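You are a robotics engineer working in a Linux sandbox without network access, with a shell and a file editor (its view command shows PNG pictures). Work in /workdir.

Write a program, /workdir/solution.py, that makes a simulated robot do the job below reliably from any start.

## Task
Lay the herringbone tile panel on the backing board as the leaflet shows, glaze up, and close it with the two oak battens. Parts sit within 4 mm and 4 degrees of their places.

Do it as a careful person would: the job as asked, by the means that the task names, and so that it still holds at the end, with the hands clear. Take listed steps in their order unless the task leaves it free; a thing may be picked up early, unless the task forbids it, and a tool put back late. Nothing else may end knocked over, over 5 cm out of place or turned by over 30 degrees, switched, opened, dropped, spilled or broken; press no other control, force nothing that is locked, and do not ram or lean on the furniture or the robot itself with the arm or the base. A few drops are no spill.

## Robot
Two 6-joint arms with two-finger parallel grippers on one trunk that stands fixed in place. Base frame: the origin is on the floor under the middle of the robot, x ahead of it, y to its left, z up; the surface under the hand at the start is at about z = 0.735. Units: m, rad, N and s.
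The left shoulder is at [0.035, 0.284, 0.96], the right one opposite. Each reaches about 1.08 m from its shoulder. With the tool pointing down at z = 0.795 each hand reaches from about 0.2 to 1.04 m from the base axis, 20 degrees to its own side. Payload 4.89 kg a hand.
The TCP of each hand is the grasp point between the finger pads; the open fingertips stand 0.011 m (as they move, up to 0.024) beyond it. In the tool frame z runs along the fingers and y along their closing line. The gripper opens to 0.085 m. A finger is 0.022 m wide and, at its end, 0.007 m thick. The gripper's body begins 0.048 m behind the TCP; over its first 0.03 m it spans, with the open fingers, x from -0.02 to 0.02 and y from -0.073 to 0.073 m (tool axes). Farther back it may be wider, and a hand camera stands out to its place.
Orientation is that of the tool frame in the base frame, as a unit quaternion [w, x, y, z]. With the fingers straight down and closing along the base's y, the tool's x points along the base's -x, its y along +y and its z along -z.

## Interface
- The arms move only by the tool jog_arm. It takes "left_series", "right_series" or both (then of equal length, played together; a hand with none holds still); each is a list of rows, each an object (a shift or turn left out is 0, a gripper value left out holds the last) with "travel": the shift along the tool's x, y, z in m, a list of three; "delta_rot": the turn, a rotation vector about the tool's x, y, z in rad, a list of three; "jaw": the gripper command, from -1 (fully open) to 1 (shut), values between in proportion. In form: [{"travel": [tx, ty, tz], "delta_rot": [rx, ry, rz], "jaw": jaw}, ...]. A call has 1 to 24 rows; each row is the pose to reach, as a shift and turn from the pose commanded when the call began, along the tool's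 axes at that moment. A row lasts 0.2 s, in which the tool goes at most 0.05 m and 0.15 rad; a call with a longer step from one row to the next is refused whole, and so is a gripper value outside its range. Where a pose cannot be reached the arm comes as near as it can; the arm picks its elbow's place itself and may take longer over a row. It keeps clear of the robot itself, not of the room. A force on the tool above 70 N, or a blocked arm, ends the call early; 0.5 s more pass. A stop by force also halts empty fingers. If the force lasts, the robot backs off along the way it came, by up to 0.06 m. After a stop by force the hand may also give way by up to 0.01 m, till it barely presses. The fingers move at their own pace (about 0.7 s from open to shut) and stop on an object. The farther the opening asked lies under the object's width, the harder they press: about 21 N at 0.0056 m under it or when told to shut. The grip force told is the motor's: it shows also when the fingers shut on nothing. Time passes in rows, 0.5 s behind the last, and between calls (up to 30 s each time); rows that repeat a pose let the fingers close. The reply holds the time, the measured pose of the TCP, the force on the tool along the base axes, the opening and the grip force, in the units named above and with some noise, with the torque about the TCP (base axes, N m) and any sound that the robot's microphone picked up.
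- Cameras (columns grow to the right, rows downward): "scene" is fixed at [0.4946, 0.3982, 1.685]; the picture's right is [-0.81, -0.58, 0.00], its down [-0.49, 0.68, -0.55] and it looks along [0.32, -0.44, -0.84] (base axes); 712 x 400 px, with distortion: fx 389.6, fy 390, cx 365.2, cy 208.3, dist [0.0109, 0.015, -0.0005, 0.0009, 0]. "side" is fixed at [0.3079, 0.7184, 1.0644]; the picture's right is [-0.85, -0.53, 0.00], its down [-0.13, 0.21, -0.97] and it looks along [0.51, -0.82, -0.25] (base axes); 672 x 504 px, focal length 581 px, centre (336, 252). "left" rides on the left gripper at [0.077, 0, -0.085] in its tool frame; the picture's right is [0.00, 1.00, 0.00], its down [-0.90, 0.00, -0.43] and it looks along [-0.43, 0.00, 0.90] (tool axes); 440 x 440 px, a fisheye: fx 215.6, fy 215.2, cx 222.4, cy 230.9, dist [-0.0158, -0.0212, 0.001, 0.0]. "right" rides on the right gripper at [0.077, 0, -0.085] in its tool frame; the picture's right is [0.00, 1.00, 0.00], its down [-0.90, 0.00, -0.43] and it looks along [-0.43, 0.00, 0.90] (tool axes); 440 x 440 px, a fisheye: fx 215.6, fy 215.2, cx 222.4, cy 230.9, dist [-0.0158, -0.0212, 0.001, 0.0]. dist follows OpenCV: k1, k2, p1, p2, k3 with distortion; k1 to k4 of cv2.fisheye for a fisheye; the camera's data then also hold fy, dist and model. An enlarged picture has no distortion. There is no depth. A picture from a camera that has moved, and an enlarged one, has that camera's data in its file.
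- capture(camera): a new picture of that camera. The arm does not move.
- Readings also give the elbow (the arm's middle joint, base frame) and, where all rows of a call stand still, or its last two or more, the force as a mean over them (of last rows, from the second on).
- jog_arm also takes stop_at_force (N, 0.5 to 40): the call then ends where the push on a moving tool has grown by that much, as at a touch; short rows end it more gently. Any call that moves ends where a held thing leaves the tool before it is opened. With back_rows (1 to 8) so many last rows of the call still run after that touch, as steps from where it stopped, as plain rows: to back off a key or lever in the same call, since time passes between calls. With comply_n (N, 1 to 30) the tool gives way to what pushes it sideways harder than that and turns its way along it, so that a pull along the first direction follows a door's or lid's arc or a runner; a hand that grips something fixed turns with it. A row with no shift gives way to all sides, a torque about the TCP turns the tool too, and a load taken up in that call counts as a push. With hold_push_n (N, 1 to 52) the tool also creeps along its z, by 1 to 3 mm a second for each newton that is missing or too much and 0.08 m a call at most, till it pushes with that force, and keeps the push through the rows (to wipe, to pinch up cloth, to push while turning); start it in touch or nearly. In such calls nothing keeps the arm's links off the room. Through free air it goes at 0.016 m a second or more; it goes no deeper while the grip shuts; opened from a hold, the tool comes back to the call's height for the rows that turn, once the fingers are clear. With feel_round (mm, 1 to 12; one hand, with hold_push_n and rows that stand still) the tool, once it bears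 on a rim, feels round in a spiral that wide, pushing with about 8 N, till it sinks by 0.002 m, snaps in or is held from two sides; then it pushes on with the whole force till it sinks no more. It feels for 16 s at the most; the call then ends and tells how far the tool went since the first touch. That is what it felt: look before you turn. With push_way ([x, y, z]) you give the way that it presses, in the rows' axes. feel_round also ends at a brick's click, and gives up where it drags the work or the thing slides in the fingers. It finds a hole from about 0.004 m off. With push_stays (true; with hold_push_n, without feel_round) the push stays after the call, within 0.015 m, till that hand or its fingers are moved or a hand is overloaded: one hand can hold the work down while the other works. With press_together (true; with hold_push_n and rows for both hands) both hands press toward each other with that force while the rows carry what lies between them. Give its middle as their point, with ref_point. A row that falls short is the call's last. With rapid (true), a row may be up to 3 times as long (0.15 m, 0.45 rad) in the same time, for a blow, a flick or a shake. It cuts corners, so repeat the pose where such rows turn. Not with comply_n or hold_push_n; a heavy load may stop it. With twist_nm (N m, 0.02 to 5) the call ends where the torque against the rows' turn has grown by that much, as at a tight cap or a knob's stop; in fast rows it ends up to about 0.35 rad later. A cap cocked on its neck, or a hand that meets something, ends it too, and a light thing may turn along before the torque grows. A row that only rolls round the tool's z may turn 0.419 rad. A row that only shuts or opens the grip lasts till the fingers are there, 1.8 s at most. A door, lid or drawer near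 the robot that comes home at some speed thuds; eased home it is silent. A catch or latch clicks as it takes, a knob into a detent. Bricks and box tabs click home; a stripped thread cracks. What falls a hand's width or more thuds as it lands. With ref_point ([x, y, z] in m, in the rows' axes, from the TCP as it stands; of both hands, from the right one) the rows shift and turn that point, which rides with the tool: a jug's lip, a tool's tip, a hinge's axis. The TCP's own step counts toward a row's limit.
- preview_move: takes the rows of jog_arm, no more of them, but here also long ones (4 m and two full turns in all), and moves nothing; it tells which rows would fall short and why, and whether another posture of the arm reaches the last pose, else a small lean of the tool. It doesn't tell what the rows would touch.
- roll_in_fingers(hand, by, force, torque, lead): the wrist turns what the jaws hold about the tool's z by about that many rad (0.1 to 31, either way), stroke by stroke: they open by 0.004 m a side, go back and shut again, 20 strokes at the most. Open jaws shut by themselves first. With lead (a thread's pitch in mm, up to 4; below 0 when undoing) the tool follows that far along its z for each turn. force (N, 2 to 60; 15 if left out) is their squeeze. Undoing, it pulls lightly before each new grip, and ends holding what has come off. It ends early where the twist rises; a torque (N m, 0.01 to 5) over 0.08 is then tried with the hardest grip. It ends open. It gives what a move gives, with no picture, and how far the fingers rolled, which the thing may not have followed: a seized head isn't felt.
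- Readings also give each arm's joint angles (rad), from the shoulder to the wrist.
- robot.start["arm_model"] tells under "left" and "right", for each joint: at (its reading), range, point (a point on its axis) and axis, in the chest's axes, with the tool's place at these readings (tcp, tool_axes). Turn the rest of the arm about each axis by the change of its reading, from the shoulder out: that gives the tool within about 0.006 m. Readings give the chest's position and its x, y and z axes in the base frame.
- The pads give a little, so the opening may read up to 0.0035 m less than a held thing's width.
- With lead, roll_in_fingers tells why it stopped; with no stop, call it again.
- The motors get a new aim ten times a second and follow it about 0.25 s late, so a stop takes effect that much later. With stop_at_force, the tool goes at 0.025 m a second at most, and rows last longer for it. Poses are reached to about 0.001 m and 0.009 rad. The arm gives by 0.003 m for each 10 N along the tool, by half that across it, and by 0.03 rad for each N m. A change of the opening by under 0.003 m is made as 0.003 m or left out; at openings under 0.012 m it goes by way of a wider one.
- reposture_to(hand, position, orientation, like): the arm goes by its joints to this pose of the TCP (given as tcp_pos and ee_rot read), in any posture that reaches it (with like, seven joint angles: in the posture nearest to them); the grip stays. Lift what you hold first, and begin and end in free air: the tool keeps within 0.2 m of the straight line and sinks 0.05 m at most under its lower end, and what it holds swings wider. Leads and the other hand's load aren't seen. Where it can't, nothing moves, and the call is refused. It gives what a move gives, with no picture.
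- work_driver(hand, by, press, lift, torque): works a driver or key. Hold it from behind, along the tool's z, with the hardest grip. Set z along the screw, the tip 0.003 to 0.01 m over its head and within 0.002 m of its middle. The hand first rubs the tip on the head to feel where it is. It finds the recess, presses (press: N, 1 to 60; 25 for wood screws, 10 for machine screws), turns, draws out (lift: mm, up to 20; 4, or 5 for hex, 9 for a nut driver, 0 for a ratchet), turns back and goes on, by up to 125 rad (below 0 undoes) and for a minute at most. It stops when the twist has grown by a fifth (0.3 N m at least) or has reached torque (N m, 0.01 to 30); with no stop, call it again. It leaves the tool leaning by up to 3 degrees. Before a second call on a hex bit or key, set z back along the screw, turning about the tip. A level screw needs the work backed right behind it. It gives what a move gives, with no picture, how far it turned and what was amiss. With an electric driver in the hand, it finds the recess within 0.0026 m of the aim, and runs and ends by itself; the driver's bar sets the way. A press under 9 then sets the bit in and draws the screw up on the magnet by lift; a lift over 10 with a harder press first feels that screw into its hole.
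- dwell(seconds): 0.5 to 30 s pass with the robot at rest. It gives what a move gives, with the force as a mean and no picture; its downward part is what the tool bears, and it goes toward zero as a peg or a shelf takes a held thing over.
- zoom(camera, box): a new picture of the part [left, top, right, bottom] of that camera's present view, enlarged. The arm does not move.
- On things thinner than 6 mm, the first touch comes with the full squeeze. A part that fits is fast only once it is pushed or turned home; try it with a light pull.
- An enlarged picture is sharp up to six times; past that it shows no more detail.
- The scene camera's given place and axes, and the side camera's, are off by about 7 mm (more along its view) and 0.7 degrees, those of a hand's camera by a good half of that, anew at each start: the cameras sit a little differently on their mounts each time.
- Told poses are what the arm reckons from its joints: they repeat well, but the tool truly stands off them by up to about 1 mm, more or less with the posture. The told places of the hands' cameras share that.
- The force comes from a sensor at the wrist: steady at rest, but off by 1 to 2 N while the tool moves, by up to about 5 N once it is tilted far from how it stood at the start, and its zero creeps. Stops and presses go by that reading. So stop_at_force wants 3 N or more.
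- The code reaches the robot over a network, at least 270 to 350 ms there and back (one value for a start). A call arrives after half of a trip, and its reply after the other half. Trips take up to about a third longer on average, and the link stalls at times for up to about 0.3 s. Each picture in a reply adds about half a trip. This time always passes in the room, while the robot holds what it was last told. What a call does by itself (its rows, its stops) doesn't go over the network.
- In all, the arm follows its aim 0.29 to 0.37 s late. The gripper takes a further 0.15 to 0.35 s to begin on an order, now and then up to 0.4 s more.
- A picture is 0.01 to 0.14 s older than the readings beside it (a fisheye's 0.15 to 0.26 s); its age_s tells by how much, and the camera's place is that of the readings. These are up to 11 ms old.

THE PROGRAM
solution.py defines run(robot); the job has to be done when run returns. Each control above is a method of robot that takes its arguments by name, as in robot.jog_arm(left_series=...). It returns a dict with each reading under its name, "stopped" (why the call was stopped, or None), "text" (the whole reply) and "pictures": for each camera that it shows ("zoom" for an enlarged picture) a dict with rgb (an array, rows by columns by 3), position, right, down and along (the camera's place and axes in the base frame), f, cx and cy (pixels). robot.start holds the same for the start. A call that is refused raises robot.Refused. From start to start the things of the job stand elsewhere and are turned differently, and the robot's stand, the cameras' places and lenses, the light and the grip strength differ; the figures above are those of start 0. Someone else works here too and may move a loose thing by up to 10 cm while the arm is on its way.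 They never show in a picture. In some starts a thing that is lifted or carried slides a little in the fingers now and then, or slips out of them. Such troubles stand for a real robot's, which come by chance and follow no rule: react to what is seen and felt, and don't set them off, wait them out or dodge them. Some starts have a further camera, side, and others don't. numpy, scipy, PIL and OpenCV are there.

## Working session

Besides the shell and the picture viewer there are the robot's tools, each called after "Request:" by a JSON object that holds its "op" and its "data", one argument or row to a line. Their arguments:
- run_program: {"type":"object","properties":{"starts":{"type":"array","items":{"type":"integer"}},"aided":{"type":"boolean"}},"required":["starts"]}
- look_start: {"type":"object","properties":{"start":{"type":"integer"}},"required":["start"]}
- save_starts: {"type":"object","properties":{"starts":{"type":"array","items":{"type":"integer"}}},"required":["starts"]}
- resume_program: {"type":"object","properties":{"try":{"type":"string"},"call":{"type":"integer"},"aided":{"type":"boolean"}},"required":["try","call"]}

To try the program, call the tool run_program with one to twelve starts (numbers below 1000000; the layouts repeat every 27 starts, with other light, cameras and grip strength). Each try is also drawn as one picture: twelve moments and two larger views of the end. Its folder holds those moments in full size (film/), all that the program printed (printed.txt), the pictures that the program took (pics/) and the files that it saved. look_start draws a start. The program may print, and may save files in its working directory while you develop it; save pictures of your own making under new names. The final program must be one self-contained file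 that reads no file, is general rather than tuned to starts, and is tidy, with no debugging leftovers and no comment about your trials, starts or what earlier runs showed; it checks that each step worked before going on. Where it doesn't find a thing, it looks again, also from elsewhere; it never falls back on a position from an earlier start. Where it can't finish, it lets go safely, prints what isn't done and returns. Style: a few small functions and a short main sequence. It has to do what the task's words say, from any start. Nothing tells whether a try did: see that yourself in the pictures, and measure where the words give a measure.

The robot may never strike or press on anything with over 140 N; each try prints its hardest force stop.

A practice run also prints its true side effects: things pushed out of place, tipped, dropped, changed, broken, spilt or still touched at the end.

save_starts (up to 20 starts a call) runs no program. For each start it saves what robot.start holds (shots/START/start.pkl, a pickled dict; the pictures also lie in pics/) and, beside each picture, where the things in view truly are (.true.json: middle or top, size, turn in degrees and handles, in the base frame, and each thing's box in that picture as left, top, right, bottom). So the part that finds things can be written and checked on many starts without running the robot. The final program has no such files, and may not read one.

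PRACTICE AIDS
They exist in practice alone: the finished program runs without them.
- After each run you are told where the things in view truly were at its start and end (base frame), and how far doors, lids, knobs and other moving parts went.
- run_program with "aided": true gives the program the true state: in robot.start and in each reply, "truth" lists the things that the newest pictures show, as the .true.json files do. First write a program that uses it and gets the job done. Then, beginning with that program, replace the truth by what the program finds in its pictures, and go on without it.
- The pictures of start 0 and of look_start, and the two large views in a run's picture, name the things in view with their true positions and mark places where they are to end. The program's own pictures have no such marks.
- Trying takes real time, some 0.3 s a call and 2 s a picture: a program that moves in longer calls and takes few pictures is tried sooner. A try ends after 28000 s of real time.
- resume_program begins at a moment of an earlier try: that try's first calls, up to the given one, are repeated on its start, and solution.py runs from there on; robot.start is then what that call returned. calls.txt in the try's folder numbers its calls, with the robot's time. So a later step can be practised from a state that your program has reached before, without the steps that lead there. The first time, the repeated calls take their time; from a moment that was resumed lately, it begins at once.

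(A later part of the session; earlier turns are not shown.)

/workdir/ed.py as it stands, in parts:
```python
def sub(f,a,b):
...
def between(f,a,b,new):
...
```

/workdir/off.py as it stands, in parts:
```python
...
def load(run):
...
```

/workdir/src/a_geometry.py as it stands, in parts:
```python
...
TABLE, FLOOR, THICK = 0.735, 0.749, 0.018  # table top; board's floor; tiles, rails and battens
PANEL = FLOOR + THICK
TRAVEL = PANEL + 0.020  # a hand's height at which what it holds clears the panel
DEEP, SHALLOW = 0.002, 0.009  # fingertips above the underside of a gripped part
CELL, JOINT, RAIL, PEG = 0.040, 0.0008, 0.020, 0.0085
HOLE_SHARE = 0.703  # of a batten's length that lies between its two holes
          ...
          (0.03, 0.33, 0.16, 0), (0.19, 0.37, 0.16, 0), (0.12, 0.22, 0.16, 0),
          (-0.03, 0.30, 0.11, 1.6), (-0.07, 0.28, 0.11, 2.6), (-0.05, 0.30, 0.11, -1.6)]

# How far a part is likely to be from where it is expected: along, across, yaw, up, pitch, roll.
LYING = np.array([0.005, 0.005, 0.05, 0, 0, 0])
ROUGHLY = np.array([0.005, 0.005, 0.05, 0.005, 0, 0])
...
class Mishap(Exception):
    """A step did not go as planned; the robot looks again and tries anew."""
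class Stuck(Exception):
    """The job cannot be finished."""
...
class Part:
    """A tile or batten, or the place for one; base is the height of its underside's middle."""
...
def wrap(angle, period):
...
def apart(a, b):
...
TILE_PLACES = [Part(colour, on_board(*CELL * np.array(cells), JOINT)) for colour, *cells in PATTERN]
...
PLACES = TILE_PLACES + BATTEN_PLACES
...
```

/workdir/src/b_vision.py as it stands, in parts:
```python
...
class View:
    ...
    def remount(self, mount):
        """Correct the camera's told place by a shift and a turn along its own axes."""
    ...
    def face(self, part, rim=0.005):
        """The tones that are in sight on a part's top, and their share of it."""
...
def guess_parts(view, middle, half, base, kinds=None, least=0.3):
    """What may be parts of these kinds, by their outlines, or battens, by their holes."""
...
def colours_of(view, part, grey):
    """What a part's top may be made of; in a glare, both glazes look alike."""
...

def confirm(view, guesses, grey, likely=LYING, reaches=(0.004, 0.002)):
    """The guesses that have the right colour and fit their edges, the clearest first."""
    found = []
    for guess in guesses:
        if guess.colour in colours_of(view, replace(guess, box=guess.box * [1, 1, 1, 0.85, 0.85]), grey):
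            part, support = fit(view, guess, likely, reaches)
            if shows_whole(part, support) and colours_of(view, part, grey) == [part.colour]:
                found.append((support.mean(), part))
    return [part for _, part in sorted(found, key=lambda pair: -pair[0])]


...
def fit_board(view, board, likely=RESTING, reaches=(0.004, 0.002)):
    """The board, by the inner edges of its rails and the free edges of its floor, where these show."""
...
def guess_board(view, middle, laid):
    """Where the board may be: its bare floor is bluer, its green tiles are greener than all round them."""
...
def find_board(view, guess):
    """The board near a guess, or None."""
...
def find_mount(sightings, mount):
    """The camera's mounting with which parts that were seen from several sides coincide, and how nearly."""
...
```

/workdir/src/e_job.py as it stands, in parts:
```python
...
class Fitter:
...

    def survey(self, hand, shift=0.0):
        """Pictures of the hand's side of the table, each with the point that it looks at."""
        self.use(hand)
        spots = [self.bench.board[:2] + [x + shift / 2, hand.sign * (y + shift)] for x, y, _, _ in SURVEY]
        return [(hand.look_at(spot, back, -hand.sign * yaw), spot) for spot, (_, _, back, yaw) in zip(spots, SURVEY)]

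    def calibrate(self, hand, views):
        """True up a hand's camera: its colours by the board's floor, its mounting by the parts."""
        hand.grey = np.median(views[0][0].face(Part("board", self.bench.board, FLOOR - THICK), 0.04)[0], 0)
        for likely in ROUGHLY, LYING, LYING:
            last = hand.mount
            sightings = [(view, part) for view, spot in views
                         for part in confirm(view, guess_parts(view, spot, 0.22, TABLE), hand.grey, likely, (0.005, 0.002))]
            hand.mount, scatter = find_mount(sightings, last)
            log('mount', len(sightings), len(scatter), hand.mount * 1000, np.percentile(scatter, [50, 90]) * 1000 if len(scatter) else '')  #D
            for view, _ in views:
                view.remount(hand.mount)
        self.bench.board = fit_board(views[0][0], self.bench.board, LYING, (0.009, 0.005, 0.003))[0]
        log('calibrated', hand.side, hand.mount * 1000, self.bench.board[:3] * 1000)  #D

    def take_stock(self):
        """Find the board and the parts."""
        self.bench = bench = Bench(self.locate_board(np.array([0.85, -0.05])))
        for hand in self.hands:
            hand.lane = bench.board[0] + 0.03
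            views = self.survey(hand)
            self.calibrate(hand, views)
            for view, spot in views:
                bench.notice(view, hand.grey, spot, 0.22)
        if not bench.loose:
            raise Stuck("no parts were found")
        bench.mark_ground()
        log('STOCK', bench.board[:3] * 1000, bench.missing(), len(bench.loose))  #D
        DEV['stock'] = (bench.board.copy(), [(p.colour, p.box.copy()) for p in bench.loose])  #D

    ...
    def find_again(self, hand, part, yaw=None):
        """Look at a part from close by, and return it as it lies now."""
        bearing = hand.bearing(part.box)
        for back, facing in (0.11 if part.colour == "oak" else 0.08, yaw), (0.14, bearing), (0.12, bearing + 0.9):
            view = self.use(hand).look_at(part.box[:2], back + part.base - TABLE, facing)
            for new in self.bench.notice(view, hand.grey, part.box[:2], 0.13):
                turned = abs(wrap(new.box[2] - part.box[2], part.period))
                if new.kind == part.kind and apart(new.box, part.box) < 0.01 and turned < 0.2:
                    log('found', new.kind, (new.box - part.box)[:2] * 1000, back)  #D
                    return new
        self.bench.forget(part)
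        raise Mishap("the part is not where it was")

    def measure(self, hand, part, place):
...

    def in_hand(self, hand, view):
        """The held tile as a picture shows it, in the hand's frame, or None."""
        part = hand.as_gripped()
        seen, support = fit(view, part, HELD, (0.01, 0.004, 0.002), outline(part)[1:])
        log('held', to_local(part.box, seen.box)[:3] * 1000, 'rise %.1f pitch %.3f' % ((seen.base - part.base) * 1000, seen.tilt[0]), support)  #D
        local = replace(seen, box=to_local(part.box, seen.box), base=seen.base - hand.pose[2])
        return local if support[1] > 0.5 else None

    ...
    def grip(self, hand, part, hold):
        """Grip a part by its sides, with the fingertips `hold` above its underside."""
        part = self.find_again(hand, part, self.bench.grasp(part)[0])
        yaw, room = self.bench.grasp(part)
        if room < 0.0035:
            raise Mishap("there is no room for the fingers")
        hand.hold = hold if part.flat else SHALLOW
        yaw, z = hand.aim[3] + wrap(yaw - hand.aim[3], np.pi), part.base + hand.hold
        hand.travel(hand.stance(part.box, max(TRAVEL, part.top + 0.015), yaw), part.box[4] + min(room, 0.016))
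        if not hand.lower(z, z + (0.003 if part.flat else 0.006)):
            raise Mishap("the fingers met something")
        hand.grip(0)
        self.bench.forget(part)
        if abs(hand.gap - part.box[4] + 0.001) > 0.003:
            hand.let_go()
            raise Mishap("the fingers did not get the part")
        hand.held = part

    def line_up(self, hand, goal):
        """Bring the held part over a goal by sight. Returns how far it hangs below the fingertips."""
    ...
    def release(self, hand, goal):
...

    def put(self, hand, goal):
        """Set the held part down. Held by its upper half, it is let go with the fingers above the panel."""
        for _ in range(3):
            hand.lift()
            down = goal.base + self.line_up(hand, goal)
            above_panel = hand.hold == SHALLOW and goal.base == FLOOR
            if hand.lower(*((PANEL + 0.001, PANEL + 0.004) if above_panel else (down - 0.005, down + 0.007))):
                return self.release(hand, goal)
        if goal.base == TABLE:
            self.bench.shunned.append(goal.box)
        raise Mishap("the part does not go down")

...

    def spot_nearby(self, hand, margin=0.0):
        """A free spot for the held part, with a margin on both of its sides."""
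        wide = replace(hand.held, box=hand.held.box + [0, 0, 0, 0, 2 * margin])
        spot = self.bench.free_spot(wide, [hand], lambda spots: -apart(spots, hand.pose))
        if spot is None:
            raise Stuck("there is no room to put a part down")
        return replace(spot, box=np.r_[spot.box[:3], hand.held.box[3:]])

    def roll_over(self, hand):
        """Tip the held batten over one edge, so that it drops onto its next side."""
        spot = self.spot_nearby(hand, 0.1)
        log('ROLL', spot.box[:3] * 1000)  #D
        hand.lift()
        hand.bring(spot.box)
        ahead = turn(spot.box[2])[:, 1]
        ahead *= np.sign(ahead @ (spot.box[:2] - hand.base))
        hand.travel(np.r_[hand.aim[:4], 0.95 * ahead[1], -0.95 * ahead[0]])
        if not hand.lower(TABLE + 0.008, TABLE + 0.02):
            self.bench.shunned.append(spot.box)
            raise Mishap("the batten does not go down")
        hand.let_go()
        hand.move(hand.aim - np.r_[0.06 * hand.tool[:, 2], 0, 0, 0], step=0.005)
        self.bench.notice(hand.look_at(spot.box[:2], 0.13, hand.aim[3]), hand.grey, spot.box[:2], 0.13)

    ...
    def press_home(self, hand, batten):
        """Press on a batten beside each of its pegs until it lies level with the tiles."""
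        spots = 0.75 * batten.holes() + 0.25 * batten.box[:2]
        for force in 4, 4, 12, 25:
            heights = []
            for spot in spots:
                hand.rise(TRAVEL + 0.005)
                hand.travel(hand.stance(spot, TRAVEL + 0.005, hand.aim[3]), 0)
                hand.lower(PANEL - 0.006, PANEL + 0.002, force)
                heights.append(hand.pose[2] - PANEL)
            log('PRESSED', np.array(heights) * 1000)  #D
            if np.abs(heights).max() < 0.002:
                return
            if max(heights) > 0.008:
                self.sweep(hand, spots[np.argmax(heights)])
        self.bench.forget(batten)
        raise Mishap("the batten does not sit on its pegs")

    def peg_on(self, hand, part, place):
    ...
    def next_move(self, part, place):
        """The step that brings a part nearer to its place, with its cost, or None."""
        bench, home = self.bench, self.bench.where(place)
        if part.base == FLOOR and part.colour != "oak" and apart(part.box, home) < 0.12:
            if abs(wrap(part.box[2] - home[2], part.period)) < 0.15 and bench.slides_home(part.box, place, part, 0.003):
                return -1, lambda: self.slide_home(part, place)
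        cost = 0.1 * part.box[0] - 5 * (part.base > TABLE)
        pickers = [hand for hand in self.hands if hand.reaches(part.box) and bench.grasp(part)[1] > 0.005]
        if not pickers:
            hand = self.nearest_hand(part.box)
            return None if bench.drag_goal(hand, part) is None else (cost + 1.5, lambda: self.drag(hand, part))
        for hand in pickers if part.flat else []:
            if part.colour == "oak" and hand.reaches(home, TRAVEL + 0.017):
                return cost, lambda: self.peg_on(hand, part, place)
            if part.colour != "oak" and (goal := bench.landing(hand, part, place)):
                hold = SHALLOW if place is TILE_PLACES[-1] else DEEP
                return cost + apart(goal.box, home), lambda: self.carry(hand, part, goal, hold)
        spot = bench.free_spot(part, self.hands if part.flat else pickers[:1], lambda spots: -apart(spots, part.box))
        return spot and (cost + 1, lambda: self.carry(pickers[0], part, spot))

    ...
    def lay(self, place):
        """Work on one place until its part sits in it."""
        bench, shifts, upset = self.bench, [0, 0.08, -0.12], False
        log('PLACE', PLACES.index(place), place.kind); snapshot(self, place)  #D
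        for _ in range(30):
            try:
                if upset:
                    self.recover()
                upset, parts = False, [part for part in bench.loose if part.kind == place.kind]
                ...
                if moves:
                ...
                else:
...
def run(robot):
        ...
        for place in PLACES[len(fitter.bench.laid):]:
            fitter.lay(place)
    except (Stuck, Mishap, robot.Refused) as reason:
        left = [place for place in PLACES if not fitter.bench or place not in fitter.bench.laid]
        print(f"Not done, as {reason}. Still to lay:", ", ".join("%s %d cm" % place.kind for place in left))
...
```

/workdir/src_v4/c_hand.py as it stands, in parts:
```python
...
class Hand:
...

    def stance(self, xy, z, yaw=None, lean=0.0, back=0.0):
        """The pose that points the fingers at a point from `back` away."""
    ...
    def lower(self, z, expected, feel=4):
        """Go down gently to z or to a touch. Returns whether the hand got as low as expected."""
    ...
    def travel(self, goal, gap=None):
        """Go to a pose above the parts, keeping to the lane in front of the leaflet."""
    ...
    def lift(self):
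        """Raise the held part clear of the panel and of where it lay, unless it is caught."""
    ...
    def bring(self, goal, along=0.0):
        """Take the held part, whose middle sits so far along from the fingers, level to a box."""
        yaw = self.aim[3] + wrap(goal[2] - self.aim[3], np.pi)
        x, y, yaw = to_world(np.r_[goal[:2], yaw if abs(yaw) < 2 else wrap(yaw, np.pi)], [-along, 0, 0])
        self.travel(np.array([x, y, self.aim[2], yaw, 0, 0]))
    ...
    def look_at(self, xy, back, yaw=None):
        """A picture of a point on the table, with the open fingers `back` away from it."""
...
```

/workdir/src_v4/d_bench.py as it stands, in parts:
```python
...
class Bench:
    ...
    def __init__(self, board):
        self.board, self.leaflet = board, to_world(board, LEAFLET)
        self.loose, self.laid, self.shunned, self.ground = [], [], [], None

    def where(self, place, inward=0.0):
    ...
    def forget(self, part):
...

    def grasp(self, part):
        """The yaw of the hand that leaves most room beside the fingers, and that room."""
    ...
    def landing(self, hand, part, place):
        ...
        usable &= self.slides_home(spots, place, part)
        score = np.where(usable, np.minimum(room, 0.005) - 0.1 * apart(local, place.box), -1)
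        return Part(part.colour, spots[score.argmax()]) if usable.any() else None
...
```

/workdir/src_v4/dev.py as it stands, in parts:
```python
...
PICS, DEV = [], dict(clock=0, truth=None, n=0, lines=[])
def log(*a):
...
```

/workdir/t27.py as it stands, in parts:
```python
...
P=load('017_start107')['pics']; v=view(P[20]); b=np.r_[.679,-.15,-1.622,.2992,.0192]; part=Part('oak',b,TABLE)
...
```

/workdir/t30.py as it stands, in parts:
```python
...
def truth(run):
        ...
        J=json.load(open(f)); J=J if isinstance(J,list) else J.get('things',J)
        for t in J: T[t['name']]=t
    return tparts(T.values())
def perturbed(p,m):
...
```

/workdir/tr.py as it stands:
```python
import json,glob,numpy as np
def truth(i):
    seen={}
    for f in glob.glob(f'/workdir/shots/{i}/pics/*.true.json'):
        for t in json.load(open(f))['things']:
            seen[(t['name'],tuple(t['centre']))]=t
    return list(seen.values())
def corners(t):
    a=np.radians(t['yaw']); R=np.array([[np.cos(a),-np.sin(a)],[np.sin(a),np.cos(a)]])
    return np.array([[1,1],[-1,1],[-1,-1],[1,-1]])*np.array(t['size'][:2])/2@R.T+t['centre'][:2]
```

```bash
cd /workdir; sed -i "s/T\[t\['name'\]\]=t/T[str(t.get('centre'))]=t/" t30.py; export OMP_NUM_THREADS=1; (python t30.py 1.5 018_start11[0-5] 2>&1 >/dev/null &) ; cd runs; R1=$(ls -d 018_start11[0-5]); R2=$(ls -d 018_start11[6-9] 018_start12*); cd ..; python t30.py 1.5 $R1 > v/c1.txt & python t30.py 1.6 $R2 > v/c2.txt; wait; cat v/c1.txt v/c2.txt | cut -c1-150
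```

```text
Traceback (most recent call last):
  File "/workdir/t30.py", line 17, in <module>
    D=load(run); P=D['pics']; T=truth(run)
  File "/workdir/off.py", line 7, in load
    D=pickle.load(open(f'/workdir/runs/{run}/data.pkl','rb'))
                  ~~~~^^^^^^^^^^^^^^^^^^^^^^^^^^^^^^^^^^^^^^
FileNotFoundError: [Errno 2] No such file or directory: '/workdir/runs/018_start11[0-5]/data.pkl'
018_start110 right added [-6.4 -4.2  3.  -4.7  4.7  7.3] board [849.  -45.1   0.8] 9 err [-0.2 -0. ] [0.7 0.7] 18s
      mount 51 51 [ 8.4  3.2 -2.6  0.9  1.3 -8.5] [0.3 0.5]
      mount 48 48 [ 8.4  3.1 -2.6  1.5  1.6 -8.8] [0.3 0.5]
      mount 48 48 [ 8.4  3.  -2.7  1.7  1.5 -8.8] [0.3 0.5]
018_start110 left added [-6.5  4.6 -4.5 18.8  6.6 -4.9] board [849.3 -45.2  -2. ] 7 err [-0.1 -0.4] [0.5 1. ] 20s
      mount 39 39 [  6.7  -5.8   5.4 -13.3  -0.    5.8] [0.3 0.6]
      mount 44 44 [  7.1  -5.4   5.5 -14.5   0.9   6.3] [0.2 0.5]
      mount 45 44 [  7.2  -5.3   5.4 -14.7   1.2   6.4] [0.2 0.5]
018_start111 right added [ 0.9  1.   2.5 12.5  4.8 14.9] board [849.2 -95.1   2.1] 9 err [-0.2  0. ] [0.5 0.4] 20s
      mount 54 53 [ -4.2  -1.2  -5.1 -19.9  -2.6 -16. ] [0.2 0.4]
      mount 55 53 [ -4.3  -1.4  -5.1 -18.9  -2.7 -15.9] [0.2 0.5]
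      mount 54 52 [ -4.3  -1.3  -5.  -19.4  -2.6 -16. ] [0.2 0.5]
018_start111 left added [  2.9  -0.8 -11.4 -14.    1.8   6.2] board [849.6 -94.5   1. ] 7 err [-0.5  0. ] [0.9 0.4] 19s
      mount 48 48 [ 1.4  3.2  1.  10.2 -8.5 -5.6] [0.2 0.4]
      mount 47 47 [ 1.4  3.   1.  10.6 -8.6 -5.7] [0.2 0.3]
      mount 47 47 [ 1.4  3.   1.  10.7 -8.6 -5.7] [0.2 0.3]
018_start112 right added [  6.5  -2.8   0.6  -7.3  -3.8 -20.5] board [849.4 -45.3   3.3] 9 err [-0.2 -0. ] [1.  0.6] 20s
      mount 53 53 [-3.4  6.5  1.7 -0.  14.  22.9] [0.3 0.5]
      mount 53 53 [-3.3  6.5  1.8 -0.3 14.4 23. ] [0.3 0.5]
      mount 52 52 [-3.3  6.5  1.8 -0.3 14.4 23. ] [0.3 0.5]
018_start112 left added [  3.3  -3.3  -0.5   4.    3.1 -11.8] board [849.4 -43.6   1.2] 7 err [-0.3  0.7] [0.8 1.5] 22s
      mount 45 45 [  1.    3.8  -0.7 -11.2   2.4   1.5] [0.2 0.5]
      mount 44 43 [  0.9   3.7  -0.7 -10.5   2.1   1.4] [0.2 0.4]
      mount 43 43 [  0.9   3.7  -0.7 -10.1   2.    1.4] [0.2 0.5]
018_start113 right added [  6.8   3.4   3.8  -5.9 -14.4 -14.7] board [849.6 -45.8  -0.4] 9 err [ 0.2 -0.6] [1.4 1.2] 19s
      mount 48 48 [-6.1 -2.4 -1.2  6.2 18.5 12.5] [0.2 0.4]
      mount 51 51 [-6.1 -2.4 -1.2  6.3 18.4 12.2] [0.2 0.5]
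      mount 51 51 [-6.1 -2.4 -1.1  6.3 18.4 12.2] [0.2 0.5]
018_start113 left added [-0.9  0.7 -5.3 16.5  2.7  9. ] board [849.7 -44.8   0.4] 7 err [ 0.  -0.1] [0.7 0.7] 20s
      mount 40 39 [  1.9  -2.3   6.5 -16.4  -5.2  -7.1] [0.2 0.8]
      mount 43 42 [  1.6  -2.    6.7 -17.5  -6.3  -8. ] [0.2 0.5]
      mount 43 42 [  1.5  -2.    6.7 -17.7  -6.4  -8.2] [0.2 0.6]
018_start114 right added [  4.1  -4.8   7.5   4.1 -11.4   6.5] board [849.3 -45.    4.1] 9 err [-0.4 -0.4] [0.9 1.1] 21s
      mount 50 49 [ -4.7   5.8 -11.   -6.3   5.7  -3.4] [0.3 0.6]
      mount 51 51 [ -4.4   5.5 -11.   -5.4   6.5  -2.6] [0.2 0.4]
      mount 51 51 [ -4.4   5.5 -11.   -5.3   6.6  -2.5] [0.2 0.4]
018_start114 left added [  4.8   4.4   7.9 -12.7  -2.2  -4.9] board [848.9 -44.6  -0. ] 7 err [-0.4 -0.2] [0.6 0.6] 19s
      mount 36 34 [ -3.3  -5.3 -11.5  15.4   4.9   5.2] [0.2 0.3]
      mount 42 42 [ -3.5  -5.5 -11.5  16.    3.9   4.3] [0.2 0.4]
      mount 42 42 [ -3.6  -5.5 -11.5  16.1   3.8   4.2] [0.2 0.4]
018_start115 right added [ 0.2  0.5  8.4  6.8 -7.5  8.1] board [849.3  54.8   2.9] 9 err [-0.5 -0.5] [1. 1.] 17s
      mount 50 50 [ 1.8  1.9 -7.5 -8.6  8.4 -5. ] [0.2 0.4]
      mount 48 48 [ 1.9  1.9 -7.6 -8.3  8.4 -4.9] [0.2 0.4]
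      mount 48 48 [ 1.9  1.8 -7.6 -8.3  8.5 -4.9] [0.2 0.4]
018_start115 left added [  7.3   1.4 -11.3  -5.8  -1.6 -14.6] board [849.6  55.   -0.3] 7 err [-0.  -0.6] [0.6 0.9] 17s
      mount 27 26 [-7.2 -2.8 14.3 11.2  3.7 14.8] [0.3 0.5]
      mount 43 43 [-7.1 -3.1 14.2 12.   3.6 15.2] [0.2 0.5]
      mount 43 43 [-7.1 -3.1 14.2 12.1  3.6 15.2] [0.2 0.5]
018_start116 right added [-2.9  3.   8.3  9.9 17.5 -3.7] board [ 848.5 -144.8    1.1] 9 err [-0.7  0.1] [1.3 0.6] 22s
      mount 46 45 [ -1.7  -5.4  -9.9 -11.1 -17.5   7. ] [0.4 0.6]
      mount 44 43 [ -2.1  -5.9  -9.8  -9.3 -18.6   6.4] [0.3 0.6]
      mount 45 44 [ -2.1  -5.7  -9.8  -9.7 -18.4   6.5] [0.3 0.6]
018_start116 left added [  2.6  -1.8 -11.4  -6.8   1.3  -8.8] board [ 849.3 -143.2   -1.9] 7 err [-1.1  1. ] [1.9 1.4] 20s
      mount 41 41 [-2.8  2.6 13.2 13.7  5.7 11.5] [0.4 0.9]
      mount 43 43 [-2.9  2.8 13.3 12.7  5.5 11.2] [0.4 0.7]
      mount 43 43 [-2.9  2.8 13.3 12.5  5.5 11.1] [0.4 0.7]
018_start117 right added [-0.9  5.4  4.6  5.5  3.3 -1.7] board [849.6 -44.5   4. ] 9 err [0.1 0.6] [1.3 1.3] 21s
      mount 52 52 [  1.6  -6.2  -3.2 -11.8  -5.3  -0.8] [0.2 0.5]
      mount 53 53 [  1.5  -6.4  -3.3 -11.2  -5.3  -0.5] [0.3 0.4]
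      mount 53 53 [  1.5  -6.4  -3.3 -11.2  -5.3  -0.5] [0.3 0.4]
018_start117 left added [ -9.    4.8 -12.1   2.1  -1.    1.3] board [850.1 -44.7   0.3] 7 err [-0.2  0.1] [0.6 0.5] 19s
      mount 22 21 [ 8.  -3.3 14.9  5.   1.5 -3.2] [0.2 0.4]
      mount 42 41 [ 7.9 -3.  14.9  3.9  1.2 -3.7] [0.3 0.6]
      mount 42 41 [ 7.9 -3.  14.9  3.8  1.1 -3.7] [0.3 0.5]
018_start118 right added [  1.2  -1.6   7.2 -12.3   7.6 -16.2] board [849.2 -95.4   1.3] 9 err [ 0.4 -0.3] [1.1 0.9] 20s
      mount 56 54 [ 1.   7.7 -4.1 14.4 -3.3 21.1] [0.4 0.6]
      mount 53 52 [ 1.   7.3 -4.3 15.7 -3.2 21. ] [0.4 0.6]
      mount 53 52 [ 1.   7.3 -4.3 16.  -3.3 21. ] [0.4 0.6]
018_start118 left added [  5.7  -2.4   3.   14.5 -20.8  -3. ] board [848.8 -95.4  -2.8] 7 err [-0.4 -0.6] [1.1 1. ] 20s
      mount 44 42 [ -7.5   0.6  -6.8 -10.9  17.8   7.2] [0.2 0.4]
      mount 45 44 [ -7.7   0.4  -6.7 -10.   16.8   6.6] [0.2 0.4]
      mount 44 44 [-7.7  0.4 -6.7 -9.9 16.7  6.6] [0.2 0.4]
018_start119 right added [ 2.8  4.3 10.9  5.8  4.9  1. ] board [849.1   5.3   1.1] 9 err [-0.2  0. ] [0.6 0.5] 18s
      mount 46 46 [ -0.6  -7.   -7.2 -14.7  -9.6  -0.7] [0.2 0.4]
      mount 50 50 [ -0.6  -7.2  -7.3 -13.5  -9.5  -0.6] [0.2 0.4]
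      mount 51 51 [ -0.6  -7.2  -7.4 -13.4  -9.5  -0.6] [0.3 0.4]
018_start119 left added [ 1.3  0.3  7.9  1.5  6.4 15.5] board [849.3   5.7  -2.3] 8 err [-0.5  0.6] [1.  1.3] 20s
      mount 47 44 [  7.5   1.3 -11.   -2.3  -6.9 -16.8] [0.2 0.9]
      mount 48 47 [  7.3   1.2 -11.   -1.9  -7.3 -17.3] [0.2 0.4]
      mount 48 47 [  7.3   1.2 -11.   -1.8  -7.4 -17.3] [0.2 0.4]
018_start120 right added [  5.6  -1.7  -0.8   7.1  -6.2 -17.6] board [849.6 -45.1   1. ] 9 err [ 0.6 -0.2] [1.2 0.9] 19s
      mount 48 48 [-4.5 -1.2 -2.2 -9.6 12.3 16. ] [0.3 0.5]
      mount 50 50 [-4.5 -1.4 -2.3 -8.8 12.3 16. ] [0.3 0.5]
      mount 50 50 [-4.5 -1.4 -2.4 -8.7 12.2 16. ] [0.3 0.5]
018_start120 left added [ -4.9   2.6  -1.7  -3.4   7.2 -10.1] board [849.9 -44.7   1.6] 7 err [ 0.1 -0.4] [0.5 0.7] 19s
      mount 44 44 [ 4.6 -4.8 -1.6  2.  -2.6 12.5] [0.2 0.5]
      mount 44 44 [ 4.7 -5.  -1.7  2.6 -2.4 12.2] [0.2 0.4]
      mount 44 44 [ 4.7 -4.9 -1.6  2.3 -2.5 12.3] [0.2 0.4]
018_start121 right added [ 10.9   0.1  -2.6  19.6 -10.5  -4.8] board [849.6   4.9   2.2] 9 err [-0.1 -0.2] [0.7 0.6] 18s
      mount 47 47 [-11.3   1.8   6.7 -30.1   2.4  -1. ] [0.3 0.6]
      mount 51 51 [-11.2   1.9   6.8 -30.3   2.5  -0.6] [0.3 0.5]
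      mount 52 52 [-11.3   1.9   6.8 -30.4   2.   -0.9] [0.3 0.5]
018_start121 left added [-0.4 -4.6 -2.7  5.6  1.6 -0.5] board [849.1   4.8   3. ] 7 err [-0.4 -0.5] [0.9 0.8] 17s
      mount 49 49 [ 2.8  3.9 -4.8 -4.6 -0.9  1.5] [0.2 0.4]
      mount 45 45 [ 2.7  3.8 -4.8 -4.  -1.3  1.2] [0.2 0.4]
      mount 45 45 [ 2.7  3.8 -4.8 -3.9 -1.3  1.2] [0.2 0.4]
```

```bash
cd /workdir; python - <<'EOF'
import cv2,glob
im=cv2.imread('runs/018_start110/film.png'); print(im.shape)
f=sorted(glob.glob('runs/018_start110/film/*')); print(f, cv2.imread(f[-1]).shape)
EOF
```

```text
(1000, 1280, 3)
['runs/018_start110/film/00_0s.png', 'runs/018_start110/film/01_39s.png', 'runs/018_start110/film/02_103s.png', 'runs/018_start110/film/03_186s.png', 'runs/018_start110/film/04_256s.png', 'runs/018_start110/film/05_359s.png', 'runs/018_start110/film/06_446s.png', 'runs/018_start110/film/07_623s.png', 'runs/018_start110/film/08_857s.png', 'runs/018_start110/film/09_1056s.png', 'runs/018_start110/film/10_1236s.png', 'runs/018_start110/film/11_1395s.png'] (400, 640, 3)
```

View /workdir/runs/018_start110/film.png

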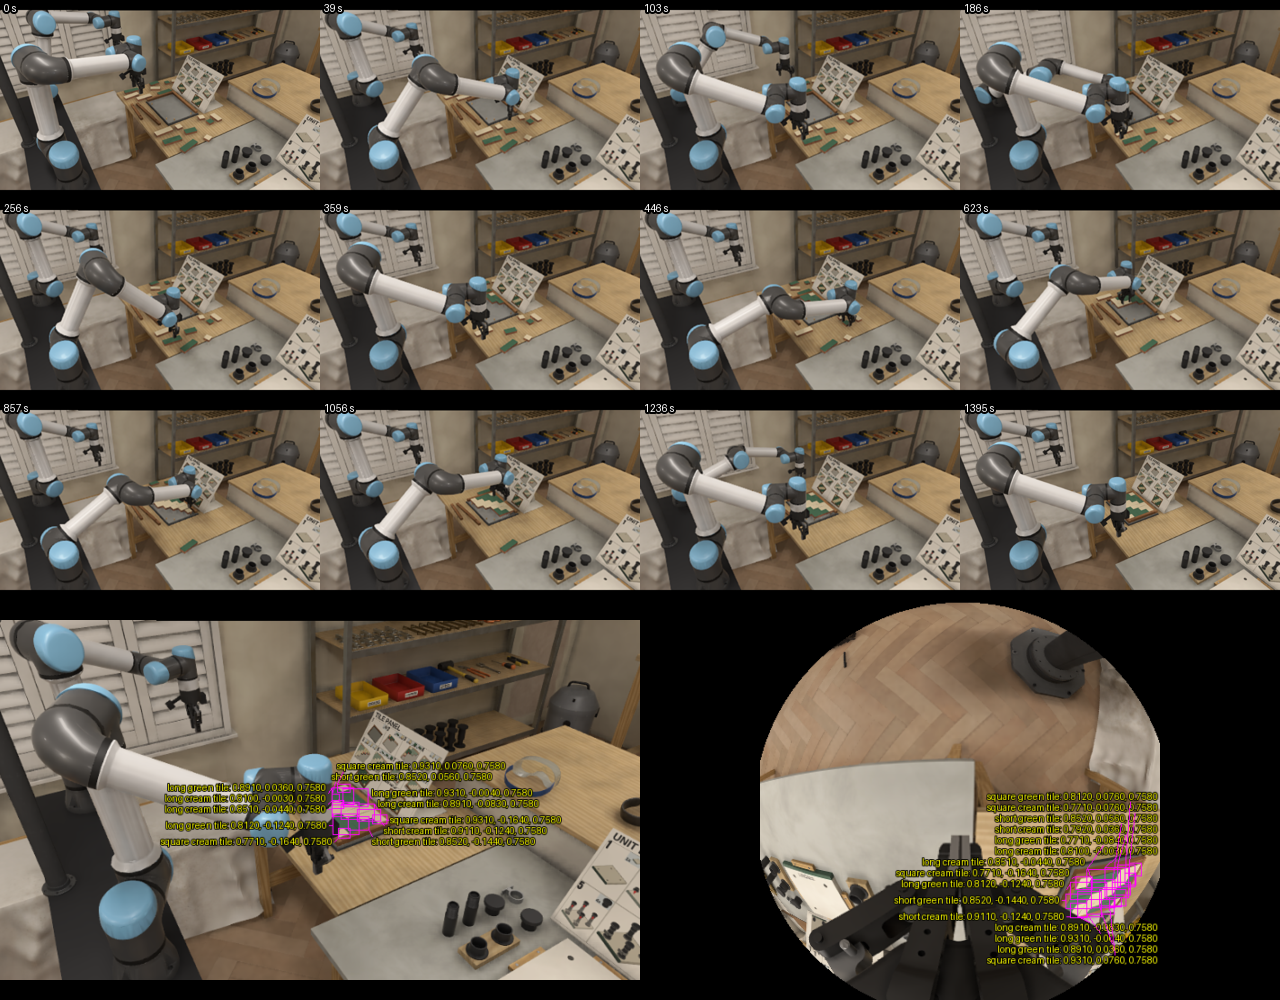

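```bash
cd /workdir; python - <<'EOF'
from ed import *
between('e_job.py','    def calibrate(self','    def take_stock','''    def calibrate(self, hand, views):
        """True up a camera's colours by the board and its mounting by the parts. Returns whether it worked."""
        bench, board_view = self.bench, views[0][0]
        hand.grey = np.median(board_view.face(Part("board", bench.board, FLOOR - THICK), 0.04)[0], 0)
        for likely in ROUGHLY, LYING:
            sightings = [(view, part) for view, spot in views
                         for part in confirm(view, guess_parts(view, spot, 0.22, TABLE), hand.grey, likely)]
            hand.mount, scatter = find_mount(sightings, hand.mount)
            log('mount', len(sightings), len(scatter), hand.mount * 1000, np.percentile(scatter, [50, 90]) * 1000 if len(scatter) else '')  #D
            for view, _ in views:
                view.remount(hand.mount)
        bench.board = fit_board(board_view, bench.board, LYING, (0.009, 0.005, 0.003))[0]
        log('calibrated', hand.side, hand.mount * 1000, self.bench.board[:3] * 1000)  #D
        return len(scatter) > 12 and np.median(scatter) < 0.0008

''')
sub('e_job.py','''            hand.lane = bench.board[0] + 0.03
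            views = self.survey(hand)
            self.calibrate(hand, views)
''','''            hand.lane, views = bench.board[0] + 0.03, []
            for shift in SHIFTS:
                views += self.survey(hand, shift)
                if self.calibrate(hand, views):
                    break
''')
sub('e_job.py','def survey(self, hand, shift=0.0)','def survey(self, hand, shift)')
sub('e_job.py','self.bench, [0, 0.08, -0.12], False','self.bench, list(SHIFTS), False')
sub('a_geometry.py','''(-0.05, 0.30, 0.11, -1.6)]
''','''(-0.05, 0.30, 0.11, -1.6)]
SHIFTS = 0, 0.08, -0.12  # how far outward these views are taken, the first time and when repeated
''')
sub('b_vision.py','likely=LYING, reaches=(0.004, 0.002)):\n    """The guesses','likely=LYING, reaches=(0.004, 0.002)):\n    """The guesses')
# grip
sub('e_job.py','''        hand.hold = hold if part.flat else SHALLOW
        yaw, z = hand.aim[3] + wrap(yaw - hand.aim[3], np.pi), part.base + hand.hold
        hand.travel(hand.stance(part.box, max(TRAVEL, part.top + 0.015), yaw), part.box[4] + min(room, 0.016))
        if not hand.lower(z, z + (0.003 if part.flat else 0.006)):
            raise Mishap("the fingers met something")
        hand.grip(0)
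''','''        above = hand.stance(part.box, max(TRAVEL, part.top + 0.015), hand.yaw_near(yaw))
        hand.travel(above, part.box[4] + np.clip(room - 0.003, 0.005, 0.016))
        z = part.base + (hold if part.flat else SHALLOW)
        hand.lower(z, z + 0.003)
        hand.hold = hand.pose[2] - part.base
        if hand.hold > SHALLOW + (0.002 if part.flat else 0.006):
            raise Mishap("the fingers met something")
        hand.grip(0)
''')
sub('c_hand.py','''    def stance(self''','''    def yaw_near(self, yaw):
        """The hand's nearest yaw with the fingers' closing line as at this one."""
        return self.aim[3] + wrap(yaw - self.aim[3], np.pi)

    def stance(self''')
sub('c_hand.py','yaw = self.aim[3] + wrap(goal[2] - self.aim[3], np.pi)\n','yaw = self.yaw_near(goal[2])\n')
between('e_job.py','    def put(self','    def spot_nearby','''    def put(self, hand, goal, from_above=False):
        """Set the held part down, or, where fingers have no room, let it go with them above the panel."""
        for _ in range(3):
            hand.lift()
            down = goal.base + self.line_up(hand, goal)
            if hand.lower(*((PANEL + 0.001, PANEL + 0.004) if from_above else (down - 0.005, down + 0.007))):
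                return self.release(hand, goal)
        self.bench.shun(goal)
        raise Mishap("the part does not go down")

    def carry(self, hand, part, goal, from_above=False):
        log('CARRY', hand.side, part.kind, part.box[:3] * 1000, '->', goal.box[:3] * 1000, goal.base)  #D
        self.grip(hand, part, SHALLOW if from_above else DEEP)
        self.put(hand, goal, from_above)

''')
sub('e_job.py','''                hold = SHALLOW if place is TILE_PLACES[-1] else DEEP
                return cost + apart(goal.box, home), lambda: self.carry(hand, part, goal, hold)''','''                return cost + apart(goal.box, home), lambda: self.carry(hand, part, goal, place is TILE_PLACES[-1])''')
sub('e_job.py','self.bench.shunned.append(spot.box)','self.bench.shun(spot)')
sub('d_bench.py','''        self.loose, self.laid, self.shunned, self.ground = [], [], [], None
''','''        self.loose, self.laid, self.shunned, self.ground, self.leeway = [], [], [], None, LEEWAY
''')
sub('d_bench.py','''    def grasp(self''','''    def shun(self, spot):
        """Keep off a spot where a part did not go down; on the board, leave more room next time."""
        if spot.base == TABLE:
            self.shunned.append(spot.box)
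        else:
            self.leeway += 0.002

    def settle(self, part, place):
        self.forget(part)
        self.laid.append(place)
        self.leeway = LEEWAY

    def grasp(self''')
sub('d_bench.py','np.minimum(room, 0.005) - 0.1 * apart','np.minimum(room, self.leeway) - 0.1 * apart')
sub('a_geometry.py','CELL, JOINT','LEEWAY = 0.005  # the room that is left round a tile as it is set down on the board\nCELL, JOINT')
sub('e_job.py','''                bench.forget(part)
                return bench.laid.append(place)
''','''                return bench.settle(part, place)
''')
sub('e_job.py','''        bench.forget(batten)
        bench.laid.append(place)
''','''        bench.settle(batten, place)
''')
sub('e_job.py','''    def in_hand(self''','''    def inspect(self):
        """Look the closed panel over; what does not show in its place does not count as laid."""
        bench, hand, shown = self.bench, self.hand, []
        for shift, yaw in (0, 0), (0.07, 0.5), (-0.07, -0.5):
            view = hand.look_at(bench.board[:2] + [0, shift], 0.14, yaw)
            shown += [place for place in bench.laid
                      if place.colour in colours_of(view, replace(place, box=bench.where(place)), hand.grey)]
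            log('INSPECT', [PLACES.index(p) for p in PLACES if p not in shown])  #D
            if all(place in shown for place in PLACES):
                return
        bench.laid = shown
        raise Stuck("the panel does not look like the leaflet")

    def in_hand(self''')
sub('e_job.py','''            fitter.lay(place)
''','''            fitter.lay(place)
        fitter.inspect()
''')
EOF
grep -n "hold" src/[c-e]_*.py; cat plan_test.py
```

```text
src/c_hand.py:13:        self.held, self.hold, self.aim = None, DEEP, np.zeros(6)
src/c_hand.py:114:        start, clear = self.aim, TRAVEL + self.hold - DEEP + 0.005 * (self.held.colour == "oak")
src/c_hand.py:123:        return Part(self.held.colour, box, self.pose[2] - self.hold)
src/e_job.py:147:    def grip(self, hand, part, hold):
src/e_job.py:148:        """Grip a part by its sides, with the fingertips `hold` above its underside."""
src/e_job.py:155:        z = part.base + (hold if part.flat else SHALLOW)
src/e_job.py:157:        hand.hold = hand.pose[2] - part.base
src/e_job.py:158:        if hand.hold > SHALLOW + (0.002 if part.flat else 0.006):
src/e_job.py:171:            return hand.hold + 0.004
src/e_job.py:175:            return hand.hold + 0.008
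from off import *
from tr import truth
import pickle
class R: start=pickle.load(open('shots/0/start.pkl','rb'))
class F(Fitter):
    def use(s,h): s.hand=h; return h
    def carry(s,hand,part,goal,hold=DEEP):
        s.ev.append(hand.side[0].upper() if goal.base==FLOOR else 'h'); s.bench.loose.remove(part); s.bench.loose.append(goal); s.hand=hand
    def drag(s,hand,part): s.ev.append('d'); part.box=s.bench.drag_goal(hand,part)
    def make_room(s,w): s.ev.append('!'); Fitter.make_room(s,w)
    def slide_home(s,part,place):
        d=apart(part.box,s.bench.where(place)); s.ev.append('%d '%(d*100) if d>.025 else ' '); s.bench.loose.remove(part); s.bench.laid.append(place)
    def peg_on(s,hand,part,place): s.ev.append('P'+hand.side[0]); s.bench.loose.remove(part); s.bench.laid.append(place)
    def search(s,*a): pass
def layout(k,rng):
    T=tparts(truth(k)); ys=np.array([t.box[1] for t in T]); 
    best=max(np.arange(-.245,.06,.05),key=lambda y:clearance(np.r_[.85,y,0,.24,.32],[t.box for t in T]))
    b=Bench(np.r_[.85,best,0,.24,.32]); b.loose=T
    for c,L,W,xr,yr in (('oak',.3,.02,(.62,.71),(-.15,.15)),('oak',.2,.02,(.6,.71),(-.2,.2)),('green',.0392,.0392,(.75,1.05),(.2,.4))):
        for n in range(20000):
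            box=np.r_[rng.uniform(*xr),best+rng.uniform(*yr),np.pi/2+rng.normal()*.08 if c=='oak' else rng.uniform(0,3),L,W]
            if clearance(box,[t.box for t in b.loose]+[to_world(b.board,SLAB)])>.018-n*1e-6: break
        b.loose.append(Part(c,box,TABLE))
    b.mark_ground()
    return b
for k in range(27):
    f=F(R); f.bench=layout(k,np.random.default_rng(k+int(sys.argv[1]))); f.ev=[]; t=time.time()
    try:
        for p in TILE_PLACES+BATTEN_PLACES: f.lay(p)
    except Stuck as e: f.ev.append('STUCK '+str(e))
    print('%2d %5.2f %.0fs'%(k,f.bench.board[1],time.time()-t),''.join(f.ev),flush=True)
```

```bash
cd /workdir; export OMP_NUM_THREADS=1; python plan_test.py 0 2>&1 | cut -c1-120 > v/p.txt & cat > t31.py <<'EOF'
from t30 import *
rng=np.random.default_rng(1)
for run in sorted(glob.glob('runs/01[48]_*')):
    run=run[5:]; D=load(run); P=D['pics']; out=[]
    for k in range(4):
        m=rng.normal(size=6)*[.003,.003,.005,.006,.006,.006]*1.3
        v=perturbed(P[0],m); b=find_board(v,guess_board(v,np.array([.85,-.05]),[]))
        out.append('none %s'%DEV['lines'][-1][-19:] if b is None else str((b-D['stock'][0])[:3]*1000))
    print(run,*out,flush=True)
EOF
python t31.py; wait; cat v/p.txt
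```

```text
014_start100 [-0.2 -5.4  5.4] [ 3.1 -6.4  9.2] [-1.1 -6.6  3.6] [ -2.3 -11.2   8.3]
014_start101 [-13.7 -13.7  -1.2] none ] [0.9 0.9 0.1 0.1] [-10.8  -0.5  -0.5] [-9.  -2.5 -4.7]
014_start102 [ 2.   2.7 -2. ] [-0.6  8.7  6.4] [-4.3  1.9 -0.2] [-1.4 -0.1 -2.1]
014_start103 none ] [0.1 0.9 0.9 0.8] none ] [0.3 0.9 0.9 0.8] [3.3 4.2 2.3] [  1.8   4.3 -19.6]
018_start110 none ] [0.3 0.9 0.9 0.8] none ] [0.3 0.8 0.9 0.7] [-0.   8.  12.9] none ] [0.2 0.9 0.9 0.8]
018_start111 [ -7.3   2.8 -11.2] [ 2.9 -1.   8.7] [ 2.4  3.2 -1.9] [0.7 3.2 5.3]
018_start112 [-2.4  1.6 -6.9] [-8.6  3.  13.6] [-6.7 -7.3 -3. ] [ 3.  -8.4 -3.1]
018_start113 [-2.2 -2.2  4.5] [-3.5 -9.1 10.2] [ 3.2  0.3 -7.4] [-5.5 -2.4 13.4]
018_start114 [-11.2  -0.6  -7.1] [8.6 3.5 3.2] [ 3.2 -0.9 -2. ] [ -1.9   2.  -12.4]
018_start115 [-4.3 -3.5  4.5] none ] [0.9 0.6 0.9 0. ] [ -1.4  -4.3 -14.7] none ] [0.8 0.7 0.1 0. ]
018_start116 [ -2.   -0.7 -11.5] [ 5.  -1.9 -1.1] [1.4 6.4 2.2] none ] [0.2 0.9 0.9 0.9]
018_start117 [-2.9 -1.9 -6. ] none ] [0.6 0.9 0.1 0. ] none ] [0.6 1.  0.1 0. ] [ 2.2 -1.4 -1.7]
018_start118 [-6.8 -5.6  5.6] [-6.3 -3.3 -8.2] [-10.   -1.7  -2.6] [-2.5  6.1 11.3]
018_start119 [-0.3 -1.6 17.2] [ 7.3 -6.8 13. ] none ] [0.9 0.9 0.1 0.1] [ 2.5 -0.4  9.6]
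018_start120 none ] [0.2 0.9 0.9 0.8] none ] [0.3 0.9 0.9 0.8] [ 3.7 -3.2  3.8] [ 3.4  3.7 -2.3]
018_start121 none ] [0.6 0.9 0.9 0. ] none ] [0.3 0.7 0.9 0.9] [-2.  -6.9  3.9] [ 5.9 -5.7  5. ]
 0 -0.10 1s L6 R3 R L dR R R R R hR R R dhR R hR dL dR PrPr
 1  0.05 1s L L2 L L L hL L R L L3 R3 R4 R dR R L dL PrPr
 2 -0.05 1s hL3 R6 L R dR R L R R R dR dR dhR hR R L dhR PrPr
 3 -0.10 1s R7 R3 R L L R L R R R R dhR R R hR L dR PrPr
 4 -0.05 1s L3 R6 L L R R R L R R hR R dhR dR R dL R PrPr
 5 -0.05 1s L3 R6 L L R R R R R L9 dhR R dhR R R L dR PrPr
 6 -0.05 1s hL3 R6 L R R R R R R R hR dR hR dhR R L dhR PrPr
 7  0.05 1s hL L2 L L hL hL L R L L3 R3 R4 dL6 L R R dL PrPr
 8 -0.15 1s R5 R R L R R L R R R R dR dhR dR R R dhR PrPr
 9 -0.05 1s L3 R6 L L R R R R R L9 dhR R dhR dR R L dR PrPr
10 -0.10 1s R7 R3 R L R dR R R R R dhR dhR hR R hR L dR PrPr
11  0.00 1s L L4 L L R R R R R L5 L9 R dhR R R R dR PrPr
12 -0.05 1s L3 R6 L L R R R R R L9 hR R dhR R R L dR PrPr
13  0.00 1s L L4 R7 L L R R R R L5 dL9 dR R R R dL dR PrPr
14 -0.10 1s L6 R3 R L R R R R R R hR R dhR dR hR L dR PrPr
15 -0.05 1s hL3 R6 L R R dL R R R R hR dR dhR hR R L dR PrPr
16  0.00 1s hL L4 L L L R R R L R dL9 dR dR dR R R dL PrPr
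17 -0.15 1s R5 R R R R R L R R R R dR dhR hR R hR dhR PrPr
18 -0.05 1s L3 R6 L L dL R R L R R dhR R dR R R L dR PrPr
19 -0.05 1s hL3 R6 L L L R R R R !d!hdL9 hR R dR R R L dR PrPr
20 -0.05 1s hL3 R6 L R dL R L R R R dR R dR hR R L dhR PrPr
21 -0.15 1s R5 R R L R dL R R R R hR dR dhR R R hR dR PrPr
22 -0.10 1s R7 R3 R L dR R R R R R hR dhR dhR R hR L dR PrPr
23 -0.05 1s hL3 R6 L L L dR R R R R dhR dhR R R R L dR PrPr
24 -0.15 1s R5 R R L R R R R R R !d!hdhR R dhR R R R dR PrPr
25 -0.05 1s hL3 R6 L R L dR L R R L9 R dhR dR dhR R L dR PrPr
26 -0.15 1s R5 R R R R R R R R R hR dhR !hdhR R hR hR dR PrPr
```

```bash
cd /workdir; export OMP_NUM_THREADS=1; cat > t32.py <<'EOF'
from t30 import *
np.set_printoptions(precision=2)
rng=np.random.default_rng(1)
for run in sorted(glob.glob('runs/01[48]_*')):
    run=run[5:]; D=load(run); P=D['pics']; out=[]
    first=next(i for i,p in enumerate(P) if p['side']=='left')-9
    for i,side in (first,'right'),(first+9,'left'):
        m=[p for p in P if p['side']==side][-1]['mount']
        v=view(P[i],m); g=guess_board(v,D['stock'][0][:2],[])
        b,s=fit_board(v,g,LYING,(.009,.005,.003))
        out.append('%s %s %s'%((g[:3]*1000).round(),(b[:3]*1000).round(1),s))
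    print(run,*out,flush=True)
EOF
python t32.py
```

```text
014_start100 [850. -45.   0.] [849.8 -45.5   0.8] [0.55 0.8  1.   0.9 ] [850. -41.   0.] [849.  -44.6   1.5] [0.   0.95 1.   0.3 ]
014_start101 [850. -41.   0.] [848.9 -44.1   0.7] [0.25 0.75 1.   0.85] [850. -41.   0.] [849.3 -44.9  -0.3] [0.6  0.95 1.   0.85]
014_start102 [ 850. -145.    0.] [ 850.2 -145.     2.5] [0.65 0.8  1.   0.9 ] [ 850. -141.    0.] [ 849.5 -145.8   -2.4] [0.65 0.95 0.95 0.85]
014_start103 [845. -90.  40.] [848.2 -95.    2.1] [0.4 0.8 1.  0.7] [849. -94. -40.] [849.3 -94.4  -0.3] [0.6  0.95 0.95 0.85]
018_start110 [849. -45.   0.] [848.9 -45.1  -0.3] [0.3  0.85 1.   0.9 ] [849. -41.   0.] [849.3 -45.3  -2.5] [0.   0.95 1.   0.8 ]
018_start111 [849. -94.   0.] [849.2 -95.    2.4] [0.6  0.8  1.   0.65] [849. -94. -40.] [849.3 -94.   -1.2] [0.4 0.8 1.  0.4]
018_start112 [849. -44.   0.] [849.4 -45.3   3.1] [0.35 0.8  1.   0.9 ] [849. -44.   0.] [849.4 -43.6   1. ] [0.15 0.95 1.   0.2 ]
018_start113 [850. -45.   0.] [849.6 -45.7  -0.3] [0.3 0.8 1.  0.9] [850. -45. -40.] [849.7 -44.8   0.4] [0.   0.95 1.   0.05]
018_start114 [845. -45.   0.] [849.3 -45.1   4. ] [0.6 0.8 1.  0.8] [849. -45. -40.] [848.9 -44.6  -0. ] [0.15 0.95 1.   0.9 ]
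018_start115 [846.  55.  40.] [849.3  54.9   2.9] [0.65 0.8  1.   0.9 ] [850.  55. -40.] [849.6  55.   -0.2] [0.15 0.95 1.   0.6 ]
018_start116 [ 849. -143.    0.] [ 848.5 -144.7    1.3] [0.65 0.8  1.   0.75] [ 849. -143.  -40.] [ 849.3 -143.2   -1.8] [0.   0.95 0.95 0.  ]
018_start117 [850. -45.   0.] [849.6 -44.4   4. ] [0.6  0.85 1.   0.9 ] [850. -41.   0.] [850.  -44.8   0. ] [0.65 0.95 1.   0.9 ]
018_start118 [841. -95.   0.] [842.  -96.   -3.1] [0.45 0.8  1.   0.85] [849. -91.   0.] [848.7 -95.4  -3. ] [0.55 0.95 0.95 0.75]
018_start119 [853.   9.  40.] [852.7   5.9  -0.8] [0.   0.85 1.   0.05] [849.  -3. -40.] [849.2  -4.5 -13.2] [0.   0.95 1.   0.  ]
018_start120 [850. -45.   0.] [849.6 -45.1   0.9] [0.  0.8 1.  0.9] [850. -41.   0.] [849.9 -44.8   1.6] [0.15 0.95 1.   0.5 ]
018_start121 [849.   5.   0.] [849.6   4.8   2.1] [0.4 0.8 1.  0.9] [849.   5. -40.] [849.2   4.8   3.2] [0.05 0.95 1.   0.6 ]
```

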